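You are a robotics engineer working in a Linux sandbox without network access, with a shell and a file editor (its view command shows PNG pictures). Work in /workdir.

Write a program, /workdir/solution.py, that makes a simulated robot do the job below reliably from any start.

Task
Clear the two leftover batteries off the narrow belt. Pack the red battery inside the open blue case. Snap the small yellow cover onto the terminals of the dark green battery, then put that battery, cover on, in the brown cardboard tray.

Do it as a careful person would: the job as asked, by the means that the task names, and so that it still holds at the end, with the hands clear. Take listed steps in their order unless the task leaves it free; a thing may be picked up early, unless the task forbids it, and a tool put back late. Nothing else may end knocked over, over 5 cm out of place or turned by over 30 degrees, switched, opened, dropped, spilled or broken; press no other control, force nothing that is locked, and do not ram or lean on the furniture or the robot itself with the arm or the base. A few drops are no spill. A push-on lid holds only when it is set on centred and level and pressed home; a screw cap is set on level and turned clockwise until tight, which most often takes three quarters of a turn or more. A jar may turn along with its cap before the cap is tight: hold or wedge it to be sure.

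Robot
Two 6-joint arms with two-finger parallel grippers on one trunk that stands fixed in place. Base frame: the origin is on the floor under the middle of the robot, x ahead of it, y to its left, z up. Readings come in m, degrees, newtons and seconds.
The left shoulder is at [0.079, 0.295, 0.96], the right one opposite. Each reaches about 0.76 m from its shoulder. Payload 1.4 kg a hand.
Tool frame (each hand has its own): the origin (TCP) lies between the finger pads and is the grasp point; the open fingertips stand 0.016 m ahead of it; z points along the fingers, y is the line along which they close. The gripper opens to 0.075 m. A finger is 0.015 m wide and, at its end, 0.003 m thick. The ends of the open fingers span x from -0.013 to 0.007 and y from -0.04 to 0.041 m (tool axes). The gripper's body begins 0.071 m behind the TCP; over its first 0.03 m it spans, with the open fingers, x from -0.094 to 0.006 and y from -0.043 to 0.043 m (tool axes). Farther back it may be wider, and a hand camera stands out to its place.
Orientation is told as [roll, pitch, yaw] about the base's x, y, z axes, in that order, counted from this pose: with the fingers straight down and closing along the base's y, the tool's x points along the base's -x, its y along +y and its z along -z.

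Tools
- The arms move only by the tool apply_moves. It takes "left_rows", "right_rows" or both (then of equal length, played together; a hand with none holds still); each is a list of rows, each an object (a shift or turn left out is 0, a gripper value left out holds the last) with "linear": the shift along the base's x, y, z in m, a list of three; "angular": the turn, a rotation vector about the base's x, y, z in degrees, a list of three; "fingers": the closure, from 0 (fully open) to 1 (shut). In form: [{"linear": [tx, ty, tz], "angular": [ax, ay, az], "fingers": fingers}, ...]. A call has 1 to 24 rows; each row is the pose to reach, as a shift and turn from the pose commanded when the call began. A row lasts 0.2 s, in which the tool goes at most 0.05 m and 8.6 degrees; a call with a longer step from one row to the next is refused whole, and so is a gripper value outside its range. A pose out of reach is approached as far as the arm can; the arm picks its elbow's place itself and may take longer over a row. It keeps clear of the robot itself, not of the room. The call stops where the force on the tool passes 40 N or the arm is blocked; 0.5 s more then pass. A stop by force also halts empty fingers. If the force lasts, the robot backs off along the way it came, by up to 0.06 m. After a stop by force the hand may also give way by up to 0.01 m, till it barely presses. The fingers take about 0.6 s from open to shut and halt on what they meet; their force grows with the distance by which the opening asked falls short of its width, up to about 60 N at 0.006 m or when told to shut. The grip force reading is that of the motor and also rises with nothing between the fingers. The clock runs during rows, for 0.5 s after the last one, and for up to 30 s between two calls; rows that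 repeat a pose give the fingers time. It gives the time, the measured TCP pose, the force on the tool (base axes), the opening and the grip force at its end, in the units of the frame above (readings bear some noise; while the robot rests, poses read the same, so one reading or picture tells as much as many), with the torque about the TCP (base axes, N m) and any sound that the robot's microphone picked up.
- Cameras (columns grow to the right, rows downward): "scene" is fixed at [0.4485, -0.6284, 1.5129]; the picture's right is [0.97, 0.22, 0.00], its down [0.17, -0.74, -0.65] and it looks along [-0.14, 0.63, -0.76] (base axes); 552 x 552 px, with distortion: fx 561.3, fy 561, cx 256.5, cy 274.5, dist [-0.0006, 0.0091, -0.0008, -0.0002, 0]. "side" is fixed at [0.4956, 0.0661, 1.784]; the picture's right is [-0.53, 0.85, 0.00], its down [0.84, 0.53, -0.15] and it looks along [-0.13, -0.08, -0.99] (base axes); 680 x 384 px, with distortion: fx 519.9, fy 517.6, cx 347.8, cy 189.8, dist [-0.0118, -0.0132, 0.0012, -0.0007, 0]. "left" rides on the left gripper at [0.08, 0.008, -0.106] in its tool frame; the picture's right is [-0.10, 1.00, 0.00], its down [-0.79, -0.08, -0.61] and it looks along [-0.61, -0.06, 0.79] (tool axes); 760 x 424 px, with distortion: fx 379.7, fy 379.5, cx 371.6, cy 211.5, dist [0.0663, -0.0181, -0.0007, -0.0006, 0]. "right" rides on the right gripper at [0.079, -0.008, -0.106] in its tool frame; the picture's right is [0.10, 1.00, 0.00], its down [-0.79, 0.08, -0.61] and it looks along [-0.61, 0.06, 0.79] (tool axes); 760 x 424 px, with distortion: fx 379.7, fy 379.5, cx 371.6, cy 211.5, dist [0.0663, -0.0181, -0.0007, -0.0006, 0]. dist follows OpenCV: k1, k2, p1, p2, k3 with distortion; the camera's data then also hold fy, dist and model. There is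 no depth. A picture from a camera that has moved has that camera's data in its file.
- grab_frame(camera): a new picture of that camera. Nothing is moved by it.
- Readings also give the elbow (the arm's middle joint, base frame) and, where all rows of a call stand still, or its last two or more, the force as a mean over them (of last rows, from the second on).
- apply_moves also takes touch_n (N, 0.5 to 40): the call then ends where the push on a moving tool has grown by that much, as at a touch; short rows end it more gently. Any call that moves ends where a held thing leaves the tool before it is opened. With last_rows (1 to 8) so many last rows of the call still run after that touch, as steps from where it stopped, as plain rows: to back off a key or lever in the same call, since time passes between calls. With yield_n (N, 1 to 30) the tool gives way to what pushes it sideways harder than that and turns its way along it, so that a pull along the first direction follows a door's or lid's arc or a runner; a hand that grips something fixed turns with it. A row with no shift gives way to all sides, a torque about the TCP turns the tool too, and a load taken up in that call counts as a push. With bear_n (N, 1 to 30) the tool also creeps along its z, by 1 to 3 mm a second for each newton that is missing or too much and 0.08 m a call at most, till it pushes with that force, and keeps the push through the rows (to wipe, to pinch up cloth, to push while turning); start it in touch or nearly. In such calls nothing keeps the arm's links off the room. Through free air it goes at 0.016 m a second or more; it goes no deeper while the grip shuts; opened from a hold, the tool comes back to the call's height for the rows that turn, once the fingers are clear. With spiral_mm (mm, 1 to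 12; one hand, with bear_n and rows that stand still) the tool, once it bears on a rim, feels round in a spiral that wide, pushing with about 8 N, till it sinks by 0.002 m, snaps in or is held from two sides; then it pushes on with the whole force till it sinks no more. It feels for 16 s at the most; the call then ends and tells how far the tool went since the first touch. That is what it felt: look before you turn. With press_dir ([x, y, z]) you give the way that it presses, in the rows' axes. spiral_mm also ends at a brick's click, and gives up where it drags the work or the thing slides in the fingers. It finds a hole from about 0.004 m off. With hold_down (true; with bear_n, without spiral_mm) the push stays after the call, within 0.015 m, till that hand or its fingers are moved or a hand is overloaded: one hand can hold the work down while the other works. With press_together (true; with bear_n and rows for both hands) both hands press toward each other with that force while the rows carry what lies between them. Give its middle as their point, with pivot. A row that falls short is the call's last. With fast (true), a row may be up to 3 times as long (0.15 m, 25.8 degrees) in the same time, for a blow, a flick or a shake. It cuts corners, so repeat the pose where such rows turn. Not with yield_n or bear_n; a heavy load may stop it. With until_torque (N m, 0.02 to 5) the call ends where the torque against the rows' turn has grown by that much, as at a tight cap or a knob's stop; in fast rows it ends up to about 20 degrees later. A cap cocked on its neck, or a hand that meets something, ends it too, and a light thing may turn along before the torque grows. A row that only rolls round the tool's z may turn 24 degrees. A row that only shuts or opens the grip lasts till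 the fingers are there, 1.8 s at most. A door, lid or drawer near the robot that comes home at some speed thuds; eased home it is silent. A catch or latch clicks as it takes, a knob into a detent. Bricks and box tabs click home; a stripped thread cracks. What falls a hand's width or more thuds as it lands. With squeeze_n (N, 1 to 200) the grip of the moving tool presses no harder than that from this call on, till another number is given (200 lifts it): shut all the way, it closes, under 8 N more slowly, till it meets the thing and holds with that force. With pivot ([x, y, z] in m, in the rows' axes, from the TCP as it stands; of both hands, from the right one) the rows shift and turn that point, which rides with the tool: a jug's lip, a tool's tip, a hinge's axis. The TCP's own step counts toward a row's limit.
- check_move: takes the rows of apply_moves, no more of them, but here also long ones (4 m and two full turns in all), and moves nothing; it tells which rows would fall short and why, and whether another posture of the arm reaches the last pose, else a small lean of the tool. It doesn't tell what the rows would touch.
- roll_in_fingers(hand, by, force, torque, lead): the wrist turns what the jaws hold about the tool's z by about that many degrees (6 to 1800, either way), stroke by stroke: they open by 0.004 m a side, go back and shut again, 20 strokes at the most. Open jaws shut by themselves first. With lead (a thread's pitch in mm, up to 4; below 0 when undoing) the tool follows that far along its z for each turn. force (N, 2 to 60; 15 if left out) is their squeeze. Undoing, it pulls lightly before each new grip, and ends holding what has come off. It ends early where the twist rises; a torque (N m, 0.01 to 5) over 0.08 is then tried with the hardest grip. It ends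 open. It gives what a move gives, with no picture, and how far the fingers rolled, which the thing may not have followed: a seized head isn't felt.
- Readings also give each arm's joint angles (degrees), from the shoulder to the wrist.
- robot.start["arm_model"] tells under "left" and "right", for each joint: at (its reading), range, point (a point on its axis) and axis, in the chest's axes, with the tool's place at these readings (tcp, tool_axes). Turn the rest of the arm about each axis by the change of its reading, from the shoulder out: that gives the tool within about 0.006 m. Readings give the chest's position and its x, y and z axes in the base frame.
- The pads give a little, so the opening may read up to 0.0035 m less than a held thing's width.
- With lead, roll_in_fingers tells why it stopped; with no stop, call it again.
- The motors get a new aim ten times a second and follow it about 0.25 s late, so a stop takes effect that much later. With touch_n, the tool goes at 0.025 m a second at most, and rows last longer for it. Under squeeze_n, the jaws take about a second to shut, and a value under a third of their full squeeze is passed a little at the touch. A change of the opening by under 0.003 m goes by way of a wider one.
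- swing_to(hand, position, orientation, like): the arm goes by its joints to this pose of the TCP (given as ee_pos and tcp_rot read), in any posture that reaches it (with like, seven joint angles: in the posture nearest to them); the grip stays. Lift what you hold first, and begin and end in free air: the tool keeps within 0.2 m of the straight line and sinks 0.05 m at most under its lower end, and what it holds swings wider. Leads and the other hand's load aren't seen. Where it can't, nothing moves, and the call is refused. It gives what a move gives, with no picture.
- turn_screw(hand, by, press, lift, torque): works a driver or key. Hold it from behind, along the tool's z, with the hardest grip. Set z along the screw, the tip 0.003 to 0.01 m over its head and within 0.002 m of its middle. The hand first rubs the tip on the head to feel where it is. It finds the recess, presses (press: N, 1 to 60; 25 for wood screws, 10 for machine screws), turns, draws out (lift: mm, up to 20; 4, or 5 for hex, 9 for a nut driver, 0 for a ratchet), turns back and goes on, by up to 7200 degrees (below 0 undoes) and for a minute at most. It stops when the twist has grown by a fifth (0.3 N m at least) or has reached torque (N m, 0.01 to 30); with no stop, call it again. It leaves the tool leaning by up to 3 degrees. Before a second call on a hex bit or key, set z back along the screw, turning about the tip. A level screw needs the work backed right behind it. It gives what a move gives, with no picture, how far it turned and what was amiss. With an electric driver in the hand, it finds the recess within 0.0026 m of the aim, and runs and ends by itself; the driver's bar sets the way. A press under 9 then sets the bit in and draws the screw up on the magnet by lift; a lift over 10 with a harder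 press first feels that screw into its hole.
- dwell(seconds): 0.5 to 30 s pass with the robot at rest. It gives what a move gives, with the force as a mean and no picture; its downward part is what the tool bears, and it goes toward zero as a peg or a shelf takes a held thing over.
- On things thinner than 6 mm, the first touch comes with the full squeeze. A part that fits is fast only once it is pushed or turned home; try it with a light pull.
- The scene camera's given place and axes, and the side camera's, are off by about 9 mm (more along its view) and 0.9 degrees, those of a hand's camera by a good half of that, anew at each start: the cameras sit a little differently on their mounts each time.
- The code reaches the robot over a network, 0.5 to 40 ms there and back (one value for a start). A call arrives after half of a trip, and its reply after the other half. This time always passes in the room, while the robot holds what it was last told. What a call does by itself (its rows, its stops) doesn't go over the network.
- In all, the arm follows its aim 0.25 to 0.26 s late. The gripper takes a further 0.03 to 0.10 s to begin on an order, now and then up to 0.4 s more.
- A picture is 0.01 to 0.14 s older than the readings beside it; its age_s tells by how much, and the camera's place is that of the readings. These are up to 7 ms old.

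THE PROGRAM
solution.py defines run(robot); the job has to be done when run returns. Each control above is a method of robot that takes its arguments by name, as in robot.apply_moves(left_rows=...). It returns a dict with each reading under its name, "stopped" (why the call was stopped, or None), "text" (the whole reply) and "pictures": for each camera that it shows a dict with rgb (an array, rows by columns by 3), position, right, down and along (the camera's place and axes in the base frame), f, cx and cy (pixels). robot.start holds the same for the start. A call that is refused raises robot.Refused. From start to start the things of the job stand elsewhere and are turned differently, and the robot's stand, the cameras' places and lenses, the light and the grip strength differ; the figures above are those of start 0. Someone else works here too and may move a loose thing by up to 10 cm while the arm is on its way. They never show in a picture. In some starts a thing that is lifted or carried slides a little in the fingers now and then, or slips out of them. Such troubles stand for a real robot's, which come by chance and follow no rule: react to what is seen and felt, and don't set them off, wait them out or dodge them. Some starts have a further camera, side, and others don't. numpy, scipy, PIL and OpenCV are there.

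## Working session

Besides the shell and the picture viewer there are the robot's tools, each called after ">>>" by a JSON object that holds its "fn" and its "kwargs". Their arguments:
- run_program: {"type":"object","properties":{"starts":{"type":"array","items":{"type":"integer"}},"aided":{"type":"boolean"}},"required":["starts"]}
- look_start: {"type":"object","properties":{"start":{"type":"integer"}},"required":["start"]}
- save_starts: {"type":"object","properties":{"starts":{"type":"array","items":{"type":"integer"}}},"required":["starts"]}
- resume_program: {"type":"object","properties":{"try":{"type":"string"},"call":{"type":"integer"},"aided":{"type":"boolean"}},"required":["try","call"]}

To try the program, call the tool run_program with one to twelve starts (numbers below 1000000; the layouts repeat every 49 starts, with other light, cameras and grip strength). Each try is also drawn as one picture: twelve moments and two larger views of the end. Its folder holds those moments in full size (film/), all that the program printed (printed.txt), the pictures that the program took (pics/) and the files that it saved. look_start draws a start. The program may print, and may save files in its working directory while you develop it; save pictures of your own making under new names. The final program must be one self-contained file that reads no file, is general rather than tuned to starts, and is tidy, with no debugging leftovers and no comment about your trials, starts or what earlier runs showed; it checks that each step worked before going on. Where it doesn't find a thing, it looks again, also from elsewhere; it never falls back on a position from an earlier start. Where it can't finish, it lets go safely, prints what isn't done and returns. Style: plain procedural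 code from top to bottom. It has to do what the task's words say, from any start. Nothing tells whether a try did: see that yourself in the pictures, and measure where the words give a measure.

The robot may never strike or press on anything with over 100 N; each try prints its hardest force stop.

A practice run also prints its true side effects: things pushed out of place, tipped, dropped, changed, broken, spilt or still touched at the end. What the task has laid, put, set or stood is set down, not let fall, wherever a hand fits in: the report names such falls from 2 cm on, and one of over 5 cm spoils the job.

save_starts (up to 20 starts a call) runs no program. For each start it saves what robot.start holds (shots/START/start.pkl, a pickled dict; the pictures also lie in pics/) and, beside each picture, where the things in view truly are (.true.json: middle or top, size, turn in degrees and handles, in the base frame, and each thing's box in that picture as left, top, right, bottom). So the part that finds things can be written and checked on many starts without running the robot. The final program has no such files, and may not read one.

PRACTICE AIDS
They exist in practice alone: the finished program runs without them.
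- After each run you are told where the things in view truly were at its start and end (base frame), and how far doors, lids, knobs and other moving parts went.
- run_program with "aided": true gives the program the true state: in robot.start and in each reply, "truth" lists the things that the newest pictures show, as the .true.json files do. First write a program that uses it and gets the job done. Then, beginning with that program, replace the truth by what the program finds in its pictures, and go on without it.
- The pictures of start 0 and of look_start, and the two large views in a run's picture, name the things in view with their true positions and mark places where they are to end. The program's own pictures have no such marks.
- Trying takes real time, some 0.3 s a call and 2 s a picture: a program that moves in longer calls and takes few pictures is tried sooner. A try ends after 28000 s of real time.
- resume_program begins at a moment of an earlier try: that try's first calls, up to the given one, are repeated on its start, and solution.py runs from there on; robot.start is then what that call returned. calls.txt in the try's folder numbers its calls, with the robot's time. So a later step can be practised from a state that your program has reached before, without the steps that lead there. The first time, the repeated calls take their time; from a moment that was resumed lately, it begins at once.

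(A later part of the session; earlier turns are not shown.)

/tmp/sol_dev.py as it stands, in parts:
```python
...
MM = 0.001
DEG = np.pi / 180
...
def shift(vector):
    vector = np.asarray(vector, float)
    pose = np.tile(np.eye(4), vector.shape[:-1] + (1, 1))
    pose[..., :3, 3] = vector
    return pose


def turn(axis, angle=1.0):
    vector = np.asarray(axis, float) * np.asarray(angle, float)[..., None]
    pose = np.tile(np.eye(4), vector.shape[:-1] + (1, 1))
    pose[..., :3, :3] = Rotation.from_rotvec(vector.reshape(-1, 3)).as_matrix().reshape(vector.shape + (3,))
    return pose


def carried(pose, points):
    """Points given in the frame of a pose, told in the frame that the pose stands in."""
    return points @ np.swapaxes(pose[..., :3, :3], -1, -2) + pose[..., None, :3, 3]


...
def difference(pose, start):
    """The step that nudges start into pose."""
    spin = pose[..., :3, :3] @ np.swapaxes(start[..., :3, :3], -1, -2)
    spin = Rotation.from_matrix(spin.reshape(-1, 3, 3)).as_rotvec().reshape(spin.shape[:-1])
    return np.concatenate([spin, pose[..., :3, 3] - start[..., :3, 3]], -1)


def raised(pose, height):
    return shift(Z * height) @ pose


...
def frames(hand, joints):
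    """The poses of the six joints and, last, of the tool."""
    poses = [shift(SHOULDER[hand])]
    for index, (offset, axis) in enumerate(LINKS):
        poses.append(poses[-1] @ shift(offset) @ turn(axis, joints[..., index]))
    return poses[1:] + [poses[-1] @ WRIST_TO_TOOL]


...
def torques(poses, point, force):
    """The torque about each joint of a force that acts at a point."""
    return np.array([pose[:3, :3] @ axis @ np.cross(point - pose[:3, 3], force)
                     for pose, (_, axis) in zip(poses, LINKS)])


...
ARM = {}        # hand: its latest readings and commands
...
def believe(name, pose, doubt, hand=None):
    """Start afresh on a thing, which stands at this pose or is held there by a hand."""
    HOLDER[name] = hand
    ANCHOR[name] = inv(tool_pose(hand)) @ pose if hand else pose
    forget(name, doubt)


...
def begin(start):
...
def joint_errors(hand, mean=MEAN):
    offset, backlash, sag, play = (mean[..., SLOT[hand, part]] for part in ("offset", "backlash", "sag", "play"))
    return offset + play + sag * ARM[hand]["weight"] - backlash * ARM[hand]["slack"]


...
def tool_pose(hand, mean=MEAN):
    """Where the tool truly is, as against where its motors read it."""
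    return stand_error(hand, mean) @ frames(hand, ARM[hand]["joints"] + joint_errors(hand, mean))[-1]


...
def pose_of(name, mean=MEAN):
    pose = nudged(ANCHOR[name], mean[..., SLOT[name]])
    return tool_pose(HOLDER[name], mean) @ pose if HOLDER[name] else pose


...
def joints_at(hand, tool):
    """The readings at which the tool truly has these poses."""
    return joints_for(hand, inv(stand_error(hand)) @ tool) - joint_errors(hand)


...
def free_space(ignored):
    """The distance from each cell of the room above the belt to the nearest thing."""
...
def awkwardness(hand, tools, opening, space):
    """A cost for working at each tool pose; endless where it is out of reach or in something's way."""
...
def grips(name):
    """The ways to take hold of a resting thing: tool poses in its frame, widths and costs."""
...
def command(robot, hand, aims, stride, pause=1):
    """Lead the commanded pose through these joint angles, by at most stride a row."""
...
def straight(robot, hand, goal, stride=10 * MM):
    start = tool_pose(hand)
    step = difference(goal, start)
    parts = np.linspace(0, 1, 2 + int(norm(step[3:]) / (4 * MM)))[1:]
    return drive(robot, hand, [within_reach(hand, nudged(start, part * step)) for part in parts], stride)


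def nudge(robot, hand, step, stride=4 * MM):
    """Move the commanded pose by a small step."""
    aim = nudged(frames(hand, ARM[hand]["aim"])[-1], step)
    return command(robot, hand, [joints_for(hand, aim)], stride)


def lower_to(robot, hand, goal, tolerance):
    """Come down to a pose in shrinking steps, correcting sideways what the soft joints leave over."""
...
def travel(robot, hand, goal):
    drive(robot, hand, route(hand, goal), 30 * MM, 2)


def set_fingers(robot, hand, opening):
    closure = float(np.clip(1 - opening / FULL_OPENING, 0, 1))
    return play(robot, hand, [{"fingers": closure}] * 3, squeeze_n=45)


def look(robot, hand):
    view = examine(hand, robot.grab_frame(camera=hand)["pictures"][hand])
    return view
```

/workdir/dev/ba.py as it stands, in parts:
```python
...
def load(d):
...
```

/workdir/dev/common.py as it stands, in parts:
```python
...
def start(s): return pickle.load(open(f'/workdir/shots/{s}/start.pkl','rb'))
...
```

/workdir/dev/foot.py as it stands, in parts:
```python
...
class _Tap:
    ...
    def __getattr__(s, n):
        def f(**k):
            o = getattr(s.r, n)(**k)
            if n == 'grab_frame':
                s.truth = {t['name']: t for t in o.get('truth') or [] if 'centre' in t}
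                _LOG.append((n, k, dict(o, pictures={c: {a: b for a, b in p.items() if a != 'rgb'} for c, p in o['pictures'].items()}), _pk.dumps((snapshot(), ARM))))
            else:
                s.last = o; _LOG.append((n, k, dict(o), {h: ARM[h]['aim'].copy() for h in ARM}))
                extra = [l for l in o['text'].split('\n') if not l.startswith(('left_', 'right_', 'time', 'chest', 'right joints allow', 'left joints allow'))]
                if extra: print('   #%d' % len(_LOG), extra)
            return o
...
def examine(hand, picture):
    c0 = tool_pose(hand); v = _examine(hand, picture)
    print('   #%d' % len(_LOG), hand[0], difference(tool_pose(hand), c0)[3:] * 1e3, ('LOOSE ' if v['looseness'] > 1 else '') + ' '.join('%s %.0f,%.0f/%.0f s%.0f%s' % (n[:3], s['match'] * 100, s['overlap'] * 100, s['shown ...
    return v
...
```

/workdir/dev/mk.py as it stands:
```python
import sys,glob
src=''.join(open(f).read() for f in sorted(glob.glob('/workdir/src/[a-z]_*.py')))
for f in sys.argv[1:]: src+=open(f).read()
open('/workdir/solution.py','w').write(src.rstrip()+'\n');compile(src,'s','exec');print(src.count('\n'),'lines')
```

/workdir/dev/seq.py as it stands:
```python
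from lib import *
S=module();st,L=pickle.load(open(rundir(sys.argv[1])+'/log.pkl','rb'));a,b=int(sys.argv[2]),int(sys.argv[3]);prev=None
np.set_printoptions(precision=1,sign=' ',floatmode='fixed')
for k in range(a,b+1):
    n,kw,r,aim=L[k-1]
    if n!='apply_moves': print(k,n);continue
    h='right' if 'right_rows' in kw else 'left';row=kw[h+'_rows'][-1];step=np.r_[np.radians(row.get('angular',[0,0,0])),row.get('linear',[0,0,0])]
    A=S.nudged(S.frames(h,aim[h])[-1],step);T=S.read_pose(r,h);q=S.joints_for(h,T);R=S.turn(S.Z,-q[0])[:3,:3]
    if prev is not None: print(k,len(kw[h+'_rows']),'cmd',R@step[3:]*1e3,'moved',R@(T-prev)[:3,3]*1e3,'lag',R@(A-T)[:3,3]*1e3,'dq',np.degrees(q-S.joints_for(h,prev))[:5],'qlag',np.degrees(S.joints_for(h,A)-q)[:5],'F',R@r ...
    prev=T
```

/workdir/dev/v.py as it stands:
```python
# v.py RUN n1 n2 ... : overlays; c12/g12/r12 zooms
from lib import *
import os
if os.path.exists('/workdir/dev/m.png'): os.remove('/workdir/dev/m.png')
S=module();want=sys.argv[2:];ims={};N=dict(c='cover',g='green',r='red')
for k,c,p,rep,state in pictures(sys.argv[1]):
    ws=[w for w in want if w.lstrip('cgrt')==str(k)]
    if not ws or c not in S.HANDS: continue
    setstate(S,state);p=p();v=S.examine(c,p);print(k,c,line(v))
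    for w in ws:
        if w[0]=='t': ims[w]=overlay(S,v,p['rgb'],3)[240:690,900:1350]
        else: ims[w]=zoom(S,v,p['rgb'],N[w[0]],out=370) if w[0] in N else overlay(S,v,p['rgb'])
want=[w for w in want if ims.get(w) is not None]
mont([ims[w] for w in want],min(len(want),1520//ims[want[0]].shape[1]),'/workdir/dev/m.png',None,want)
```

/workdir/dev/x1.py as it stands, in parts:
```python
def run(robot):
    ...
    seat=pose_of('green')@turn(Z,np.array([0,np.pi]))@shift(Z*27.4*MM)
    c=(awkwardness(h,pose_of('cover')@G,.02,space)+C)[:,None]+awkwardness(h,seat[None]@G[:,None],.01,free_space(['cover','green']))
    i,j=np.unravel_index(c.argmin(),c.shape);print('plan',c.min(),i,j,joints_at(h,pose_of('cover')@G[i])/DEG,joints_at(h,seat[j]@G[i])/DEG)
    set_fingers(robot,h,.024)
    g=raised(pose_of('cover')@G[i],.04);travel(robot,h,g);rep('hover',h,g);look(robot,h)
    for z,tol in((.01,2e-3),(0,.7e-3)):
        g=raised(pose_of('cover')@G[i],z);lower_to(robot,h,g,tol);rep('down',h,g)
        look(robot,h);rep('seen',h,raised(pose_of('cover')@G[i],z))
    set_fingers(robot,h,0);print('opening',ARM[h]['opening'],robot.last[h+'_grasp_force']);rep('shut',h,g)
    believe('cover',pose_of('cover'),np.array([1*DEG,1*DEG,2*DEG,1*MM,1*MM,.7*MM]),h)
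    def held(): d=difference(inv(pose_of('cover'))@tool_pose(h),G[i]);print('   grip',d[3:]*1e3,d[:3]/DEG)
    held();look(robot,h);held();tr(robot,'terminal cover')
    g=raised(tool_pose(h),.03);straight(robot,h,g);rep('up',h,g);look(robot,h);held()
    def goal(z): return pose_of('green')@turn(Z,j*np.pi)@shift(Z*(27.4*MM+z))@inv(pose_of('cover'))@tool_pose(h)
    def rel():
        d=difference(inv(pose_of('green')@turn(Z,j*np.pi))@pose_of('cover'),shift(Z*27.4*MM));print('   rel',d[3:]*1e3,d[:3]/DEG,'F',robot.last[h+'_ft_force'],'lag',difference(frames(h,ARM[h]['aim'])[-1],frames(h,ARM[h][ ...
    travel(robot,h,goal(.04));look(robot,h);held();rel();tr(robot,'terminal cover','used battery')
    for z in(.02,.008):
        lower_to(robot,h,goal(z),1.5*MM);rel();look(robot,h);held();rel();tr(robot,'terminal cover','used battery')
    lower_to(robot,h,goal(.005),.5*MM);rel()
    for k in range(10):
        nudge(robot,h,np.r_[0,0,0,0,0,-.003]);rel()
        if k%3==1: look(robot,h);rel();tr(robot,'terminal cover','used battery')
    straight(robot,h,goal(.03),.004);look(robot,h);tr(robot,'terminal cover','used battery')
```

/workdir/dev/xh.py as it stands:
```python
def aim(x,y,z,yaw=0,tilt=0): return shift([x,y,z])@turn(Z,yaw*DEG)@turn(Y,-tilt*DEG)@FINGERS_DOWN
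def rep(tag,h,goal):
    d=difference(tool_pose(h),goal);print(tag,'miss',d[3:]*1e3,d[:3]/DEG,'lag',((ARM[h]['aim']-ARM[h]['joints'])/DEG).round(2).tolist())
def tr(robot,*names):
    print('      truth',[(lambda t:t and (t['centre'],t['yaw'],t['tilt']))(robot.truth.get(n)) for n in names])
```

View /workdir/dev/m.png

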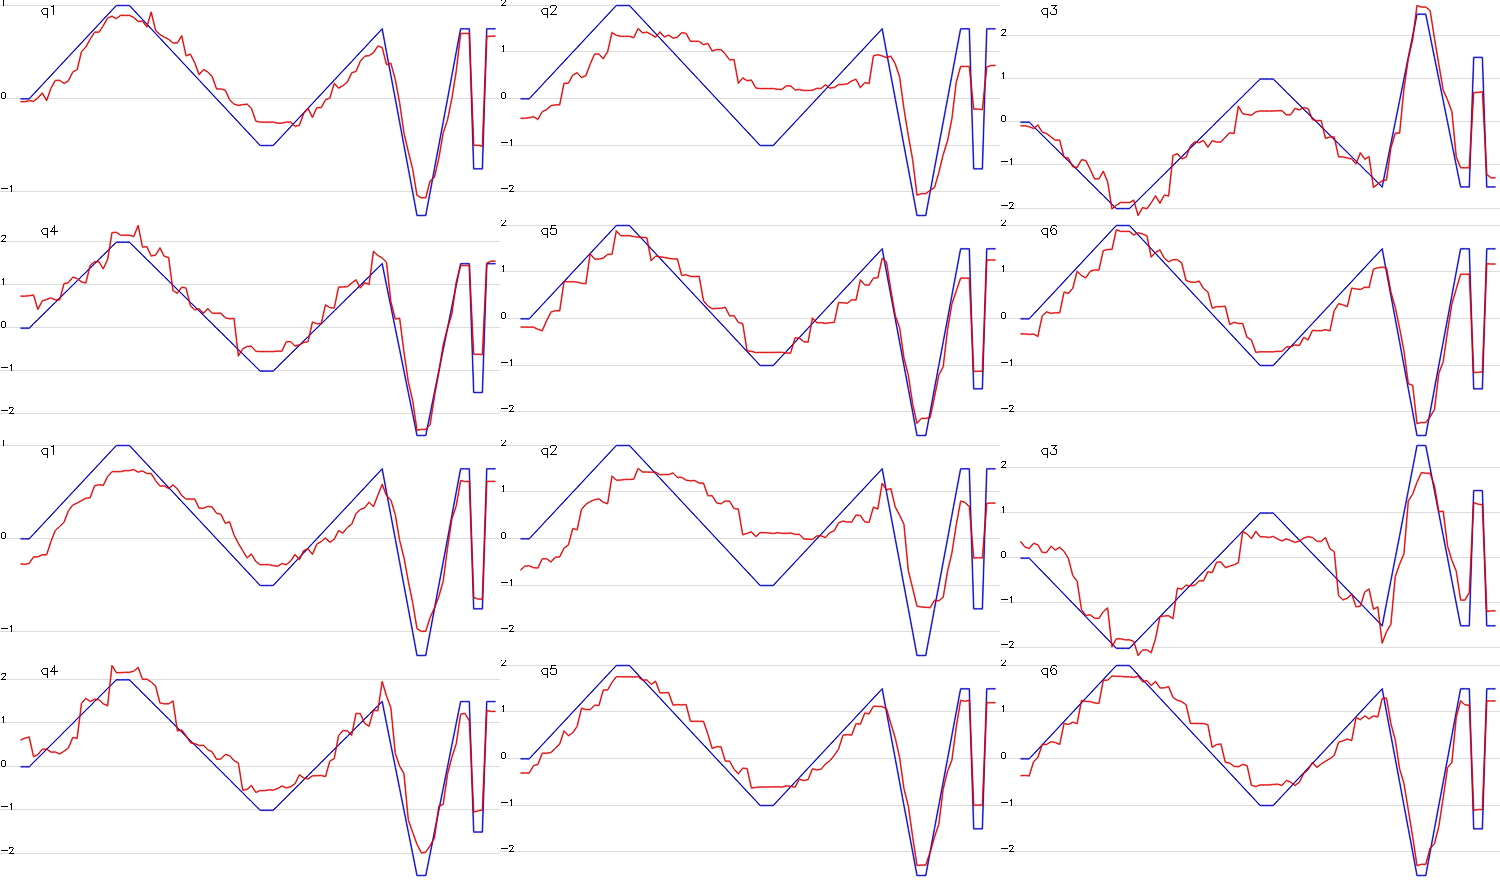

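```bash
cd /workdir/dev; cat ../runs/009_start26/printed.txt | cut -c1-200 | tail -42; OMP_NUM_THREADS=1 python3 seq.py 009_start26 30 58
```

```text
   grip [ 2.1  0.5 -3.6] [-0.9 -2.2 -0.8]
      truth [([0.467, -0.15, 0.743], -90.0, 7)]
up miss [-0.2  0.  -1.7] [-0.1  0.3  0. ] lag [0.14, -1.23, 0.12, 0.01, 0.16, -0.33]
   #23 r [0.2 0.1 0.1] cov 96,92/47 s6 gap 100,100/47 s0 red 94,96/58 s0
   grip [ 2.6  0.5 -3.3] [-0.9 -2.  -1.1]
   #25 r [-0.4 -2.3 -0.6] cov 89,91/47 s2 cas 84,93/35 s1 gap 100,100/33 s0 gre 97,94/100 s4 red 94,92/100 s0
   grip [ 2.8  0.6 -3.2] [-1.3 -1.9 -1.2]
   rel [-1.6 -0.4 39.4] [ 0.2 -0.3  0.6] F [-3.1, -1.9, 0.2] lag [ 0.6 -0.3 -3.5]
      truth [([0.435, -0.03, 0.826], -135.0, 8), ([0.435, -0.032, 0.759], 46.0, 0)]
   rel [-0.8  1.2 21.3] [ 0.1  0.3 -0.1] F [-3.3, -1.6, 0.9] lag [-0.6 -1.7 -6. ]
   #30 r [ 0.1 -0.   0.3] cov 89,92/47 s0 cas 83,92/33 s1 gap 100,100/28 s0 gre 91,96/80 s3 red 93,94/100 s0
   grip [ 2.7  0.6 -3.2] [-1.3 -2.  -1.1]
   rel [-0.6  1.4 21.5] [ 0.1  0.4 -0.1] F [-3.3, -1.6, 0.9] lag [-0.6 -1.7 -6. ]
      truth [([0.436, -0.032, 0.808], -135.0, 8), ([0.435, -0.032, 0.759], 46.0, 0)]
   rel [0.7 0.7 6.5] [ 0.1 -0.2 -0.1] F [1.9, 1.9, -0.2] lag [-0.9 -0.4 -1.6]
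   #33 r [-0.2 -0.2 -0. ] cov 70,93/47 s0 cas 72,85/29 s1 gap 100,100/28 s0 gre 91,96/61 s4 red 92,93/100 s0
   grip [ 2.7  0.6 -3.2] [-1.2 -2.2 -0.9]
   rel [1.  0.9 6.4] [ 0.1 -0.1 -0.4] F [1.9, 1.9, -0.2] lag [-0.9 -0.4 -1.6]
      truth [([0.434, -0.033, 0.793], -135.0, 8), ([0.435, -0.032, 0.759], 46.0, 0)]
   rel [-0.4  0.1  4.1] [-0.1 -0.1 -0.1] F [-5.0, -3.3, -0.5] lag [-1.9  0.4 -3.1]
   rel [-0.3 -0.2  3.1] [-0.1 -0.2 -0. ] F [-4.1, -3.1, 1.0] lag [-1.6  0.3 -5.1]
   rel [-0.8 -0.1  2.1] [-0. -0. -0.] F [-2.7, -3.2, 0.9] lag [-2.4  0.2 -6.9]
   #43 r [ 0.3 -0.4  0.3] cov 68,93/49 s1 cas 78,76/27 s0 gap 96,100/29 s0 gre 91,96/59 s4 red 90,93/100 s0
   rel [-0.8  0.6  2.3] [-0.   0.2 -0.2] F [-2.7, -3.2, 0.9] lag [-2.4  0.2 -6.9]
      truth [([0.435, -0.031, 0.788], -135.0, 8), ([0.435, -0.032, 0.759], 46.0, 1)]
   rel [-1.2  0.5  1.2] [-0.   0.1 -0.2] F [-1.3, 0.5, 2.6] lag [-2.5 -0.3 -8.9]
   rel [-1.8  0.5  0.3] [ 0.   0.4 -0.2] F [-0.9, -0.7, 3.4] lag [ -2.8  -0.8 -10.9]
   rel [-2.3  0.6  0.1] [ 0.   0.5 -0.2] F [3.3, 1.3, 4.3] lag [ -3.4  -0.7 -13.7]
   #47 r [-0.1  0.1  0.1] cov 64,93/49 s0 cas 79,86/28 s0 gap 92,100/29 s0 gre 85,95/57 s2 red 93,94/100 s0
   rel [-2.1  0.6  0.3] [-0.1  0.6 -0.2] F [3.3, 1.3, 4.3] lag [ -3.4  -0.7 -13.7]
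      truth [([0.437, -0.03, 0.786], -135.0, 8), ([0.435, -0.032, 0.759], 46.0, 1)]
   rel [-2.3  0.5  0.1] [-0.   0.7 -0.2] F [3.0, 1.5, 5.8] lag [ -3.4  -1.  -16.5]
   rel [-2.3  0.5 -0.2] [-0.   0.8 -0.2] F [3.0, 2.3, 7.2] lag [ -3.4  -1.  -19.3]
   rel [-2.3  0.5 -0.5] [-0.   0.8 -0.2] F [4.0, 2.2, 8.4] lag [ -3.3  -1.1 -22. ]
   #51 r [0.1 0.3 0.4] cov 75,93/49 s0 cas 75,85/28 s-0 gap 96,100/28 s1 gre 91,95/58 s1 red 92,93/100 s0
   rel [-2.5  0.3 -0. ] [-0.1  0.9 -0.1] F [4.0, 2.2, 8.4] lag [ -3.3  -1.1 -22. ]
      truth [([0.437, -0.03, 0.786], -135.0, 7), ([0.435, -0.032, 0.759], 46.0, 0)]
   rel [-2.6  0.1 -0.1] [-0.1  0.9 -0.1] F [2.9, 1.9, 9.4] lag [ -3.2  -1.4 -24.9]
   rel [-2.5  0.1 -0.2] [-0.1  0.9 -0.1] F [1.4, 1.8, 9.2] lag [ -3.1  -1.4 -27.8]
   #55 r [-0.9  0.3 -0.4] cov 79,93/48 s0 gap 100,100/28 s1 gre 100,96/65 s2 red 91,94/100 s0
      truth [([0.43, -0.035, 0.801], -135.0, 8), ([0.435, -0.032, 0.759], 46.0, 0)]
calls 55 pics 14 cpu 6
30 grab_frame
32 2 cmd [ 0.7  0.8 -2.2] moved [ 0.2  0.3 -4.3] lag [-1.0  0.2 -1.6] dq [ 0.1  0.2  0.6 -0.9 -0.1] qlag [-0.1  0.2  0.0  0.1  0.2] F [ 2.6  0.5 -0.2]
33 grab_frame
34 2 cmd [ 0.8  1.0 -1.2] moved [ 0.0  0.6 -0.1] lag [-0.2  0.6 -2.6] dq [ 0.0  0.0 -0.1  0.0  0.2] qlag [ 0.1  0.4 -0.1 -0.0  0.1] F [-4.5 -0.5  0.0]
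35 2 cmd [ 0.8  0.5 -1.0] moved [ 0.1  0.4  0.1] lag [ 0.5  0.6 -3.8] dq [ 0.1  0.0 -0.0  0.0  0.0] qlag [ 0.1  0.6 -0.3 -0.1  0.1] F [-6.2 -0.0  0.8]
36 2 cmd [ 0.7  0.5 -1.1] moved [ 1.0  0.3 -0.4] lag [ 0.2  0.8 -4.4] dq [ 0.0  0.1 -0.1 -0.2  0.0] qlag [ 0.1  0.8 -0.4 -0.0  0.0] F [-4.4 -0.7  1.6]
37 2 cmd [-0.2  0.4 -0.8] moved [ 0.3  0.4 -0.5] lag [-0.3  0.8 -4.7] dq [ 0.1 -0.0  0.1 -0.2  0.0] qlag [ 0.1  0.9 -0.5  0.1 -0.0] F [-2.3  0.3 -1.0]
38 2 cmd [-0.6  0.3 -0.4] moved [ 0.1  0.1  0.0] lag [-0.9  1.0 -5.1] dq [ 0.0  0.0 -0.0  0.0 -0.0] qlag [ 0.2  0.8 -0.3  0.1 -0.1] F [-2.2 -0.4  1.6]
39 2 cmd [-0.6  0.2 -0.4] moved [-0.6 -0.1 -1.9] lag [-1.0  1.3 -3.7] dq [ 0.0  0.3 -0.2  0.1 -0.0] qlag [ 0.2  0.5  0.0 -0.1 -0.1] F [-4.3 -0.6  0.4]
40 2 cmd [-0.1  0.2  1.3] moved [ 0.3  0.2  0.7] lag [-1.3  1.4 -3.1] dq [ 0.0  0.0 -0.2  0.2 -0.0] qlag [ 0.2  0.3  0.3 -0.2 -0.1] F [-6.0  0.2 -0.5]
41 2 cmd [ 0.0  0.0 -3.0] moved [-0.2  0.3 -1.0] lag [-1.1  1.1 -5.1] dq [ 0.0  0.1 -0.0 -0.0 -0.0] qlag [ 0.2  0.3  0.6 -0.7 -0.1] F [-5.1 -0.2  1.0]
42 2 cmd [ 0.0  0.0 -3.0] moved [ 0.7 -0.4 -1.2] lag [-1.8  1.5 -6.9] dq [-0.1  0.0  0.2 -0.4  0.0] qlag [ 0.2  0.5  0.7 -0.8 -0.1] F [-4.1 -1.1  0.9]
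43 grab_frame
44 2 cmd [-0.0 -0.0 -3.0] moved [ 0.4  0.4 -1.0] lag [-2.2  1.1 -8.9] dq [ 0.0  0.3 -0.3  0.1 -0.0] qlag [ 0.2  0.5  1.3 -1.4 -0.1] F [-0.8  1.2  2.6]
45 2 cmd [-0.0 -0.0 -3.0] moved [ 0.5  0.2 -1.0] lag [ -2.7   0.9 -10.9] dq [ 0.0 -0.1  0.5 -0.6  0.0] qlag [ 0.2  0.8  1.0 -1.2 -0.1] F [-1.1 -0.1  3.4]
46 2 cmd [-0.0  0.0 -3.0] moved [ 0.4 -0.4 -0.2] lag [ -3.2   1.3 -13.7] dq [-0.1  0.0  0.0 -0.1  0.0] qlag [ 0.2  1.1  1.2 -1.6 -0.1] F [ 3.4 -0.8  4.3]
47 grab_frame
48 2 cmd [-0.0  0.0 -3.0] moved [ 0.2  0.2 -0.2] lag [ -3.3   1.1 -16.5] dq [ 0.0 -0.1  0.2 -0.2  0.0] qlag [ 0.2  1.4  1.3 -1.9 -0.1] F [ 3.3 -0.5  5.8]
49 2 cmd [ 0.0  0.0 -3.0] moved [ 0.0  0.0 -0.2] lag [ -3.3   1.1 -19.3] dq [-0.0 -0.1  0.2 -0.2  0.0] qlag [ 0.2  1.8  1.3 -2.1 -0.1] F [ 3.8  0.1  7.2]
50 2 cmd [-0.0 -0.0 -3.0] moved [-0.0  0.1 -0.3] lag [ -3.3   0.9 -22.0] dq [ 0.0  0.0  0.0 -0.1 -0.0] qlag [ 0.2  2.0  1.5 -2.5 -0.1] F [ 4.5 -0.5  8.4]
51 grab_frame
52 2 cmd [-0.0  0.0 -3.0] moved [ 0.1  0.3 -0.1] lag [ -3.4   0.6 -24.9] dq [ 0.0  0.0 -0.0  0.0 -0.0] qlag [ 0.1  2.2  1.7 -3.0 -0.1] F [ 3.5 -0.1  9.4]
53 2 cmd [-0.0 -0.0 -3.0] moved [-0.1  0.1 -0.1] lag [ -3.3   0.6 -27.8] dq [ 0.0 -0.0  0.1 -0.0 -0.0] qlag [ 0.1  2.5  1.8 -3.4 -0.1] F [ 2.2  0.7  9.2]
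54 15 cmd [ 0.4 -0.0 54.6] moved [-7.5 -0.6 16.6] lag [  4.6   1.1  10.2] dq [ 0.0  0.3 -4.0  6.6 -0.2] qlag [ 0.3 -0.9 -0.9  0.5 -0.3] F [-0.1 -0.4 -1.8]
55 grab_frameTraceback (most recent call last):
  File "/workdir/dev/seq.py", line 5, in <module>
    n,kw,r,aim=L[k-1]
               ~^^^^^
IndexError: list index out of range
```

```bash
cd /workdir/dev; cat > x3.py <<'E'
STIFF=np.array([80,80,80,10,10,10.])
def bend(h,force):
    P=frames(h,ARM[h]['joints']+joint_errors(h));return torques(P,carried(P[-1],np.array([[0,0,.02]]))[0],-force*Z)/STIFF
def run(robot):
    begin(robot.start);h='right'
    for hand in ('right','left'): examine(hand,robot.start['pictures'][hand])
    travel(robot,'left',aim(.3,.36,.98))
    for g in (aim(.38,-.1,.92,20,5),aim(.42,-.03,.89,60,20)):
        travel(robot,h,g);look(robot,h)
    G,W,C=grips('cover');space=free_space(['cover'])
    seat=pose_of('green')@turn(Z,np.array([0,np.pi]))@shift(Z*27.4*MM)
    c=(awkwardness(h,pose_of('cover')@G,.02,space)+C)[:,None]+awkwardness(h,seat[None]@G[:,None],.01,free_space(['cover','green']))
    i,j=np.unravel_index(c.argmin(),c.shape);print('plan',c.min(),i,j,joints_at(h,pose_of('cover')@G[i])/DEG,joints_at(h,seat[j]@G[i])/DEG)
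    set_fingers(robot,h,.03)
    g=raised(pose_of('cover')@G[i],.04);travel(robot,h,g);look(robot,h)
    g=raised(pose_of('cover')@G[i],.018);lower_to(robot,h,g,2e-3);look(robot,h)
    set_fingers(robot,h,.009)
    g=raised(pose_of('cover')@G[i],.008);lower_to(robot,h,g,1e-3);rep('down',h,g);look(robot,h)
    g=pose_of('cover')@G[i]
    for k in range(8):
        d=difference(g,tool_pose(h));nudge(robot,h,np.r_[0,0,0,d[3:5]*.7,-.002]);rep('creep %s'%robot.last[h+'_ft_force'],h,g)
    set_fingers(robot,h,0);print('opening',ARM[h]['opening'],robot.last[h+'_grasp_force']);rep('shut',h,g)
    believe('cover',pose_of('cover'),np.array([1*DEG,2*DEG,2*DEG,1*MM,1.5*MM,.7*MM]),h)
    def held(): d=difference(inv(pose_of('cover'))@tool_pose(h),G[i]);print('   grip',d[3:]*1e3,d[:3]/DEG)
    held();look(robot,h);held();tr(robot,'terminal cover')
    command(robot,h,[ARM[h]['joints']],.004)
    g=raised(tool_pose(h),.03);straight(robot,h,g);rep('up',h,g);look(robot,h);held();tr(robot,'terminal cover')
    def goal(z,dx=0,dy=0): return pose_of('green')@turn(Z,j*np.pi)@shift([dx,dy,27.4*MM+z])@inv(pose_of('cover'))@tool_pose(h)
    def rel():
        d=difference(inv(pose_of('green')@turn(Z,j*np.pi))@pose_of('cover'),shift(Z*27.4*MM));print('   rel',d[3:]*1e3,d[:3]/DEG,'F',robot.last[h+'_ft_force'],'lag',(ARM[h]['aim']-ARM[h]['joints'])/DEG)
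    travel(robot,h,goal(.04));look(robot,h)
    for z in(.02,.01):
        lower_to(robot,h,goal(z),1.5*MM);look(robot,h);held();rel();tr(robot,'terminal cover','used battery')
    for k in range(30):
        d=difference(goal(.003),tool_pose(h));rel()
        if d[5]>-.7*MM and norm(d[3:5])<.7*MM: break
        nudge(robot,h,np.r_[d[:3]*.3,d[3:5]*.8,-.001 if norm(d[3:5])<.5*MM-.3*d[5] else 0 if d[5]<-1*MM else .001])
    look(robot,h);rel();tr(robot,'terminal cover','used battery')
    q=ARM[h]['joints'].copy()
    for F in (3,6,10,14,18,24,30):
        command(robot,h,[q+bend(h,F)],.005);rel()
        if F in(10,30): look(robot,h);rel();tr(robot,'terminal cover','used battery')
    command(robot,h,[q],.015);rel()
    straight(robot,h,goal(.015),.004);look(robot,h);tr(robot,'terminal cover','used battery')
E
python3 mk.py xh.py x3.py foot.py
```

```text
895 lines
```

>>> {"fn": "run_program", "kwargs": {"starts": [26,14], "aided": true}}

```text
start 26: the program ran to its end; ended at 67 s after 60 calls; force stops 0; side effects: used battery/cap is still touched; picture: runs/010_start26/film.png
truly, at the start (base frame, m): block battery middle [0.531, -0.025, 0.744], turned -12.0 degrees; blue battery case top [0.502, 0.207, 0.738], turned -101.0 degrees; used battery middle [0.435, -0.032, 0.759], turned 46.0 degrees; shipping tray top [0.533, -0.336, 0.739], turned 85.0 degrees; terminal cover middle [0.47, -0.15, 0.741], turned -90.0 degrees; battery case middle [0.502, 0.207, 0.748], turned -101.0 degrees; shipping tray middle [0.533, -0.336, 0.77], turned 85.0 degrees
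truly, at the end (base frame, m): block battery middle [0.531, -0.025, 0.744], turned -12.0 degrees; blue battery case top [0.502, 0.207, 0.738], turned -101.0 degrees; used battery middle [0.43, -0.035, 0.77], turned 46.0 degrees; shipping tray top [0.533, -0.336, 0.739], turned 85.0 degrees; terminal cover middle [0.432, -0.034, 0.797], turned -129.0 degrees; battery case middle [0.502, 0.207, 0.748], turned -101.0 degrees; shipping tray middle [0.533, -0.336, 0.77], turned 85.0 degrees; tape measure middle [0.766, 0.05, 0.768], turned -90.0 degrees; infeed start button middle [0.385, -0.068, 0.4], slid to -0.0 (shut 0.0, open 0.003); infeed mode selector middle [0.38, -0.013, 0.395], turned to -35.0 degrees (shut -35.0, open 35.0); infeed emergency stop middle [0.374, -0.121, 0.403], slid to 0.0 (shut 0.0, open 0.006)
truly, parts that move: infeed emergency stop slides from 0 (shut) to 6 (open) mm: 0 at the start, 0 to 0 on the way, 0 at the end; infeed start button slides from 0 (shut) to 3 (open) mm: -0 at the start, -0 to -0 on the way, -0 at the end; infeed main switch turns from 0 (shut) to 90 (open) degrees: 90 at the start, 90 to 90 on the way, 90 at the end; infeed mode selector turns from -35 (shut) to 35 (open) degrees: -35 at the start, -35 to -35 on the way, -35 at the end
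0.0] lag [ 0.2  0.9 -0.8  0.6 -0.2 -0.2]
   rel [-1.6  0.8  9.3] [-0.2  1.4 -0.2] F [-1.2, -0.7, 0.8] lag [ 0.3  0.5  0.1  0.1 -0.4 -0.2]
   rel [ 0.2 -1.1  7.9] [-0.1  0.5 -0.2] F [-10.0, -8.0, 1.1] lag [ 0.2  0.1  0.7 -0.6 -0.2 -0.1]
   rel [ 0.2 -1.   7.6] [-0.1  0.5 -0.2] F [-5.7, -2.6, 0.7] lag [ 0.2  0.5  0.2 -0.3 -0.3 -0. ]
   rel [ 0.2 -0.8  6.5] [-0.1  0.4 -0.2] F [-2.6, -2.5, 0.0] lag [ 0.2  0.7 -0.2 -0.1 -0.3  0.1]
   rel [ 0.6 -0.4  5.4] [-0.   0.3  0. ] F [-4.7, -4.4, 0.1] lag [ 0.1  0.9 -0.7  0.2 -0.3 -0.1]
   rel [ 0.5 -0.4  5.4] [-0.   0.3  0.1] F [-3.3, -3.0, 0.8] lag [ 0.1  1.3 -1.1  0.4 -0.3 -0.1]
   rel [-0.2 -0.1  2.5] [-0.1  0.2  0.1] F [-6.1, -3.4, 0.4] lag [ 0.1  1.1 -1.1  0.6 -0.4 -0.2]
   #48 r [-0.1  0.2  0.1] cov 82,91/58 s1 gap 91,100/27 s0 gre 79,90/57 s1 red 92,92/100 s0
   rel [-0.5 -0.4  2.7] [-0.2  0.8  0. ] F [-6.1, -3.4, 0.4] lag [ 0.1  1.1 -1.1  0.6 -0.4 -0.2]
      truth [([0.435, -0.031, 0.788], -129.0, 4), ([0.435, -0.032, 0.759], 46.0, 0)]
   #49 ['heard: snap']
   rel [-0.7  0.2  0.8] [ 0.   0.8 -0. ] F [3.5, 3.0, 4.0] lag [-0.   0.7  0.5 -0.1  0.2  0. ]
   rel [-0.5  0.2  0.4] [ 0.   0.9 -0.1] F [4.3, 2.2, 5.8] lag [ 0.   2.   0.4 -0.   0.2  0.1]
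   rel [-0.2  0.3  0.4] [-0.1  0.6  0. ] F [1.4, 1.8, 8.2] lag [ 0.1  2.9  1.8 -1.1  0.2  0. ]
   #52 r [0.3 0.3 0.4] cov 58,90/58 s1 gap 95,100/26 s1 gre 84,91/51 s2 red 92,93/100 s0
   rel [-0.7  0.2  0.8] [0.1 1.2 0.1] F [1.4, 1.8, 8.2] lag [ 0.1  2.9  1.8 -1.1  0.2  0. ]
      truth [([0.435, -0.032, 0.787], -129.0, 4), ([0.435, -0.032, 0.759], 46.0, 0)]
   rel [-0.4 -0.4  0.4] [0.1 1.2 0.1] F [0.0, -0.5, 12.0] lag [-0.1  4.4  2.  -1.3  0.3  0.1]
   rel [ 0.1 -0.1 -0.1] [0.  0.9 0.1] F [-1.5, -1.5, 16.8] lag [ 0.   5.3  3.2 -2.3  0.4  0.1]
   rel [ 0.5 -0.1 -1. ] [0.1 1.  0.1] F [2.7, 1.7, 22.4] lag [ 0.   7.5  3.5 -2.7  0.5  0.2]
   rel [ 3.  -0.9 -2.8] [0.1 0.5 0.1] F [1.8, 1.2, 28.2] lag [-0.1  9.4  4.1 -3.4  0.7  0.2]
   #57 r [2.8 2.  2.6] LOOSE cov 61,90/57 s1 gap 95,100/26 s4 gre 79,91/51 s1 red 90,92/100 s0
   rel [-0.9 -0.  -0.2] [0.4 1.8 0.1] F [1.8, 1.2, 28.2] lag [-0.1  9.4  4.1 -3.4  0.7  0.2]
      truth [([0.435, -0.032, 0.786], -129.0, 4), ([0.435, -0.032, 0.759], 46.0, 0)]
   rel [-4.3  0.3  5.1] [0.4 2.5 0. ] F [-7.7, -5.3, -0.5] lag [-0.  -0.   0.1 -0.1  0.1  0. ]
   #60 r [-3.3 -2.4 -2.5] LOOSE cov 58,87/57 s1 gap 91,100/27 s0 red 91,93/100 s0
      truth [([0.432, -0.034, 0.797], -129.0, 6), ([0.43, -0.035, 0.77], 46.0, 6)]
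calls 60 pics 14 cpu 6

start 14: the program ran to its end; ended at 73 s after 62 calls; force stops 0; side effects: used battery/cap is still touched; picture: runs/010_start14/film.png
truly, at the start (base frame, m): block battery middle [0.494, 0.052, 0.744], turned 25.0 degrees; blue battery case top [0.5, 0.262, 0.738], turned 34.0 degrees; used battery middle [0.452, -0.055, 0.759], turned 2.0 degrees; shipping tray top [0.495, -0.336, 0.74], turned -106.0 degrees; terminal cover middle [0.47, -0.1, 0.741], turned -90.0 degrees; shipping tray middle [0.495, -0.336, 0.771], turned -106.0 degrees; battery case middle [0.5, 0.262, 0.748], turned 34.0 degrees
truly, at the end (base frame, m): block battery middle [0.494, 0.052, 0.744], turned 25.0 degrees; blue battery case top [0.5, 0.262, 0.738], turned 34.0 degrees; used battery middle [0.44, -0.061, 0.763], turned 2.0 degrees; shipping tray top [0.495, -0.336, 0.74], turned -106.0 degrees; terminal cover middle [0.442, -0.061, 0.79], turned -178.0 degrees; shipping tray middle [0.495, -0.336, 0.771], turned -106.0 degrees; tape measure middle [0.7, 0.051, 0.768], turned -90.0 degrees; battery case middle [0.5, 0.262, 0.748], turned 34.0 degrees; infeed emergency stop middle [0.374, -0.071, 0.403], slid to 0.0 (shut 0.0, open 0.006); infeed start button middle [0.385, -0.018, 0.4], slid to -0.0 (shut 0.0, open 0.003); infeed mode selector middle [0.38, 0.037, 0.395], turned to -35.0 degrees (shut -35.0, open 35.0); infeed main switch middle [0.377, -0.154, 0.387], turned to 90.0 degrees (shut 0.0, open 90.0)
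truly, parts that move: infeed emergency stop slides from 0 (shut) to 6 (open) mm: 0 at the start, 0 to 0 on the way, 0 at the end; infeed start button slides from 0 (shut) to 3 (open) mm: -0 at the start, -0 to -0 on the way, -0 at the end; infeed main switch turns from 0 (shut) to 90 (open) degrees: 90 at the start, 90 to 90 on the way, 90 at the end; infeed mode selector turns from -35 (shut) to 35 (open) degrees: -35 at the start, -35 to -35 on the way, -35 at the end
.3 -0.1  8.8] [-0.   0.5 -0.1] F [-0.2, -0.1, 1.5] lag [ 0.1  0.9 -0.   0.1  0.  -0.1]
   rel [-0.5  0.1  5.9] [ 0.1  0.1 -0.1] F [-0.9, -0.7, 1.4] lag [ 0.1  0.6  0.3 -0.1  0.  -0.1]
   rel [-0.3  0.   5.7] [ 0.1  0.1 -0. ] F [0.1, 1.0, 0.3] lag [ 0.1  0.6  0.3 -0.2  0.  -0.1]
   rel [0.1 0.5 4.8] [ 0.1  0.1 -0.1] F [0.5, 0.0, 2.1] lag [ 0.1  0.7  0.2 -0.2  0.1 -0.1]
   rel [0.9 0.3 3.5] [ 0.2 -0.1  0. ] F [0.0, 0.2, 1.3] lag [ 0.1  0.7  0.1 -0.3  0.1 -0.1]
   rel [0.8 0.6 3.3] [ 0.2 -0.1 -0.1] F [-1.8, -1.5, 1.6] lag [ 0.1  0.7 -0.1 -0.1  0.2 -0. ]
   rel [1.  0.2 3.3] [ 0.2 -0.1  0. ] F [-1.5, -2.1, 1.3] lag [-0.   0.7 -0.4  0.1  0.2 -0.1]
   rel [0.7 0.1 3.1] [ 0.2 -0.1  0. ] F [-3.8, -2.0, 0.7] lag [-0.1  0.6 -0.5  0.3  0.3 -0. ]
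   #50 r [-0.  -0.  -0.2] gap 98,100/69 s0 gre 100,92/85 s3 red 94,93/100 s0
   rel [0.7 0.4 2.9] [ 0.4 -0.1 -0. ] F [-3.8, -2.0, 0.7] lag [-0.1  0.6 -0.5  0.3  0.3 -0. ]
      truth [([0.452, -0.056, 0.789], -177.0, 2), ([0.452, -0.055, 0.759], 2.0, 1)]
   #51 ['heard: snap']
   rel [2.5 0.7 0.4] [ 0.3 -0.5  0. ] F [-2.4, -1.0, 1.7] lag [0.  0.8 0.4 1.2 0.2 0. ]
   rel [ 3.4  0.6 -0.3] [ 0.4 -0.6  0.1] F [0.3, -0.5, 4.2] lag [-0.   1.7  1.   2.4  0.6  0. ]
   rel [ 4.1  0.7 -0.8] [ 0.4 -0.8  0.2] F [-1.5, -0.9, 8.8] lag [-0.   3.   1.7  3.9  1.1 -0. ]
   #54 r [1.4 1.  1. ] gap 100,100/65 s6 gre 85,88/87 s8 red 81,88/100 s0
   rel [ 2.7 -0.2  0.2] [ 0.3 -0.5  0.3] F [-1.5, -0.9, 8.8] lag [-0.   3.   1.7  3.9  1.1 -0. ]
      truth [([0.45, -0.056, 0.787], -177.0, 2), ([0.45, -0.057, 0.759], 2.0, 0)]
   rel [ 3.7  0.4 -0.5] [ 0.2 -0.8  0.3] F [-0.2, 0.0, 12.3] lag [ 0.   4.3  2.5  5.4  1.6 -0.1]
   rel [ 4.8  0.7 -1.5] [ 0.4 -1.1  0.3] F [0.7, 1.0, 16.4] lag [-0.   5.4  3.4  6.6  2.2 -0. ]
   rel [ 7.4  2.  -3.9] [ 0.7 -1.5  0.3] F [-0.8, -0.4, 21.1] lag [-0.   7.2  4.2  8.7  3.1 -0.1]
   rel [10.1  2.5 -9. ] [ 1.  -2.3  0.6] F [0.8, 0.0, 26.0] lag [-0.1  8.5  5.5 10.5  3.8 -0.3]
   #59 r [10.1  3.   7.8] LOOSE gap 100,100/65 s23 gre 99,91/88 s17 red 87,85/100 s1
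   rel [-0.5 -0.3 -1.2] [ 0.2 -0.5  0.8] F [0.8, 0.0, 26.0] lag [-0.1  8.5  5.5 10.5  3.8 -0.3]
      truth [([0.45, -0.057, 0.786], -177.0, 2), ([0.45, -0.057, 0.759], 2.0, 0)]
   rel [-9.6 -2.7  9.1] [-0.5  1.5  0.3] F [-1.0, -0.5, -0.6] lag [ 0.  -0.3  0.1 -0.1 -0.1  0. ]
   #62 r [-10.4  -4.6  -9.2] LOOSE gap 100,100/65 s0 gre 99,92/89 s2 NEW red 97,92/100 s1
      truth [([0.442, -0.061, 0.79], -178.0, 3), ([0.44, -0.061, 0.763], 2.0, 3)]
calls 62 pics 14 cpu 7
```

```bash
cd /workdir/dev; for s in 26 14; do cut -c1-150 ../runs/010_start$s/printed.txt | sed -n 5,34p; done; python3 - <<'E'
import pickle
st,L=pickle.load(open('/workdir/runs/010_start26/log.pkl','rb'));print({k:v for k,v in L[48][2].items() if not k.startswith(('left','right','truth','text'))})
E
```

```text
plan 0.09903173207033904 29 1 [ 21.3  51.4  -7.9 -44.2   9.4  65. ] [ 34.6  53.7 -23.2 -37.    4.5  11.5]
   #8 r [ 2.7 -3.5 -0.2] gap 100,100/35 s0 cov 100,96/100 s6 gre 86,91/53 s6 red 100,93/35 s1
   #11 r [-0.2  0.3  0.1] gap 100,100/33 s0 cov 100,94/100 s1 gre 85,91/48 s1
down miss [0.3 0.5 0.3] [-0.1 -0.  -0.2] lag [0.03, 0.5, -0.19, 0.11, 0.24, 0.15]
   #18 r [-1.7 -0.1  0.6] gap 100,100/49 s0 cov 100,95/72 s4 red 100,91/60 s1
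creep [-5.6, -1.3, 1.3] miss [-0.5  1.2  8.2] [-0.3  0.1 -0.1] lag [-0.05, 0.59, -0.02, -0.22, 0.2, 0.22]
creep [-2.8, -1.5, 1.4] miss [-0.6  0.4  7.3] [-0.3  0.2 -0.1] lag [-0.0, 0.73, -0.0, -0.45, 0.15, 0.25]
creep [-2.7, -0.6, 1.6] miss [-1.6  0.   3.9] [-0.4  0.6 -0.2] lag [-0.07, 0.53, 0.04, -0.63, 0.2, 0.39]
creep [-4.7, -0.8, 1.1] miss [-1.6 -0.2  1.3] [-0.5  0.7 -0.2] lag [-0.11, 0.56, -0.19, -0.56, 0.24, 0.4]
creep [-5.5, -2.5, 2.1] miss [-0.9  0.   0.5] [-0.5  0.7 -0.2] lag [-0.09, 0.8, -0.35, -0.6, 0.16, 0.39]
creep [-4.8, -1.5, 2.7] miss [-0.6 -0.   0.3] [-0.5  0.8 -0.1] lag [-0.11, 0.99, -0.25, -1.03, 0.2, 0.39]
creep [-6.4, -2.5, 3.8] miss [-0.4  0.   0.3] [-0.6  0.9 -0.1] lag [-0.15, 1.15, -0.06, -1.5, 0.25, 0.42]
creep [-5.7, -2.3, 4.0] miss [-0.4  0.1  0.2] [-0.6  0.9 -0.1] lag [-0.17, 1.42, -0.1, -1.73, 0.25, 0.45]
opening 0.0018 52.1
shut miss [1.7 0.8 0.8] [-0.4  0.7 -0.1] lag [-0.1, 1.18, 0.55, -1.99, 0.11, 0.28]
   grip [-0.8  1.7  0.8] [-0.7 -0.4 -0.1]
   #28 r [-0.4  0.1 -0.3] cov 100,92/59 s2 gap 97,100/42 s1 red 100,96/68 s1
   grip [-1.1  0.3  1.3] [-0.5 -0.8 -0.2]
      truth [([0.471, -0.15, 0.741], -90.0, 1)]
up miss [-1.4 -0.5 -1.7] [-0.1  0.2  0. ] lag [-0.06, -0.74, -0.63, 0.43, 0.09, 0.04]
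   #31 r [0.1 0.1 0. ] cov 60,81/59 s1 gap 100,100/58 s0 red 85,97/98 s0
   grip [-1.   0.2  1.5] [-0.1 -1.  -0.3]
      truth [([0.47, -0.15, 0.77], -90.0, 1)]
   #33 r [-0.7 -1.4 -0.8] cov 63,81/59 s0 cas 100,95/44 s4 gap 100,100/29 s1 gre 74,93/100 s2 red 92,90/100 s0
   #37 r [-0.1 -0.4 -0. ] cov 82,87/59 s4 cas 100,87/23 s0 gap 95,100/27 s0 gre 88,92/74 s2 red 91,91/100 s0
   grip [-1.4  0.2  1.5] [-0.1 -3.5 -0.4]
   rel [-0.4 -0.5 18.7] [0.  2.1 0.1] F [0.7, -0.2, -0.7] lag [0.1 0.4 0.  0.  0.  0. ]
      truth [([0.435, -0.032, 0.804], -130.0, 2), ([0.435, -0.032, 0.759], 46.0, 0)]
   #40 r [ 0.1 -0.2  0.2] cov 85,90/59 s2 gap 100,100/26 s0 gre 73,95/62 s1 red 92,91/100 s0
   grip [-1.6  0.2  1.5] [-0.  -4.8 -0.2]
plan 0.8740253415833368 33 1 [ 20.4  49.4  -2.5 -57.1  28.3  70.6] [ 35.3  38.4   7.2 -70.3 -15.2 -24.5]
   #8 r [ 2.3 -1.2 -0.3] cas 54,79/49 s6 gap 100,100/48 s3 cov 100,92/100 s1 gre 100,95/79 s3 red 95,61/40 s0
   #12 r [-0.3  0.   0.1] cas 52,80/46 s0 gap 100,100/44 s0 cov 100,89/100 s4 gre 100,92/54 s1 red 94,52/34 s0
down miss [-0.  -0.8 -1. ] [-0.1  0.1  0.3] lag [-0.24, 0.73, -0.53, 0.18, 0.68, 0.13]
   #18 r [-1.1  0.2  0.4] gap 98,100/61 s0 cov 88,92/84 s4 gre 100,63/40 s1 red 92,72/26 s0
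creep [-2.5, 0.3, 0.6] miss [ 1.1 -0.1  6.8] [-0.2  0.3  0.3] lag [-0.18, 0.67, -0.08, -0.2, 0.57, 0.07]
creep [-2.6, -0.6, 1.9] miss [0.8 0.  6. ] [-0.2  0.4  0.3] lag [-0.16, 0.69, 0.2, -0.57, 0.56, 0.11]
creep [-2.1, -1.0, 2.0] miss [1.7 0.5 5. ] [-0.1  0.1  0.2] lag [-0.2, 0.77, 0.23, -0.34, 0.66, 0.14]
creep [-0.1, -0.3, 1.1] miss [1.  0.3 2.4] [-0.1  0.1  0.2] lag [-0.2, 0.63, 0.35, -0.32, 0.66, 0.14]
creep [0.3, 0.3, 1.4] miss [0.8 0.  1.7] [-0.1  0.   0.4] lag [-0.13, 0.7, 0.56, -0.65, 0.53, -0.03]
creep [0.7, 0.4, 3.7] miss [0.6 0.4 1.6] [-0.1  0.1  0.3] lag [-0.16, 0.86, 0.76, -0.99, 0.54, 0.01]
creep [2.2, -0.3, 4.1] miss [0.7 0.3 1.3] [-0.1 -0.   0.3] lag [-0.17, 1.07, 0.84, -1.17, 0.57, 0.07]
creep [2.3, 1.1, 5.1] miss [0.8 0.2 1.2] [-0.1 -0.   0.3] lag [-0.16, 1.21, 1.08, -1.57, 0.57, 0.05]
opening 0.0018 52.1
shut miss [1.  1.  1.5] [ 0.2 -0.2  0.3] lag [-0.16, 1.31, 0.92, -1.22, 0.33, 0.11]
   grip [-1.   1.   1.5] [0.2 0.2 0.3]
   #28 r [ 0.3 -0.3  0. ] cov 100,89/61 s3 gap 98,100/61 s0 gre 100,92/32 s2 red 88,83/35 s0
   grip [-0.7 -0.   1.9] [ 0.3 -0.2 -1.1]
      truth [([0.471, -0.1, 0.741], -89.0, 1)]
up miss [-2.2 -0.8 -2.7] [-0.2  0.5  0. ] lag [-0.04, -0.98, -0.46, 0.15, -0.05, -0.06]
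   #31 r [ 0.9 -0.9 -0.6] cov 58,77/63 s2 gap 100,100/63 s0 gre 76,93/47 s6 red 96,90/60 s0
   grip [-0.4 -0.1  2.1] [ 0.6 -0.5 -1.1]
      truth [([0.469, -0.101, 0.768], -89.0, 1)]
   #33 r [-0.8  1.2  0.2] cov 59,77/64 s0 gap 100,100/70 s1 gre 100,96/86 s3 red 98,92/100 s0
   #37 r [-0.3 -0.4  0. ] cov 58,78/62 s0 gap 98,100/69 s0 gre 99,96/100 s1 red 99,91/100 s0
   grip [-0.3 -0.2  2.2] [ 0.9 -1.4 -0.9]
   rel [-1.2  0.9 20.7] [-0.2  0.8 -0.4] F [-0.6, 0.5, 1.1] lag [-0.   0.7  0.3 -0.3 -0.2 -0. ]
      truth [([0.454, -0.056, 0.807], -178.0, 1), ([0.452, -0.055, 0.759], 2.0, 0)]
   #40 r [-0.2 -0.5  0.1] cov 56,84/64 s0 gap 98,100/68 s0 gre 100,99/85 s2 red 97,91/100 s0
   grip [-0.3 -0.2  2.1] [ 1.  -1.4 -0.8]
{'stopped': None, 'time': 53.6, 'chest position': [0.0001, 0.0, 0.9599], 'chest axes': [[1.0, 0.0, 0.0], [0.0, 1.0, 0.0], [0.0, 0.0, 1.0]], 'heard': 'snap', 'pictures': {}}
```

```bash
cd /workdir/dev; export OMP_NUM_THREADS=1; python3 v.py 26 c18 c28 c31 c48 >/dev/null; cp m.png m1.png; python3 v.py 14 c18 c28 c31 c50 > /dev/null; python3 -c "
import cv2,numpy as np
cv2.imwrite('m.png',np.vstack([cv2.imread('m1.png'),cv2.imread('m.png')]))"
```

```text
(no output)
```

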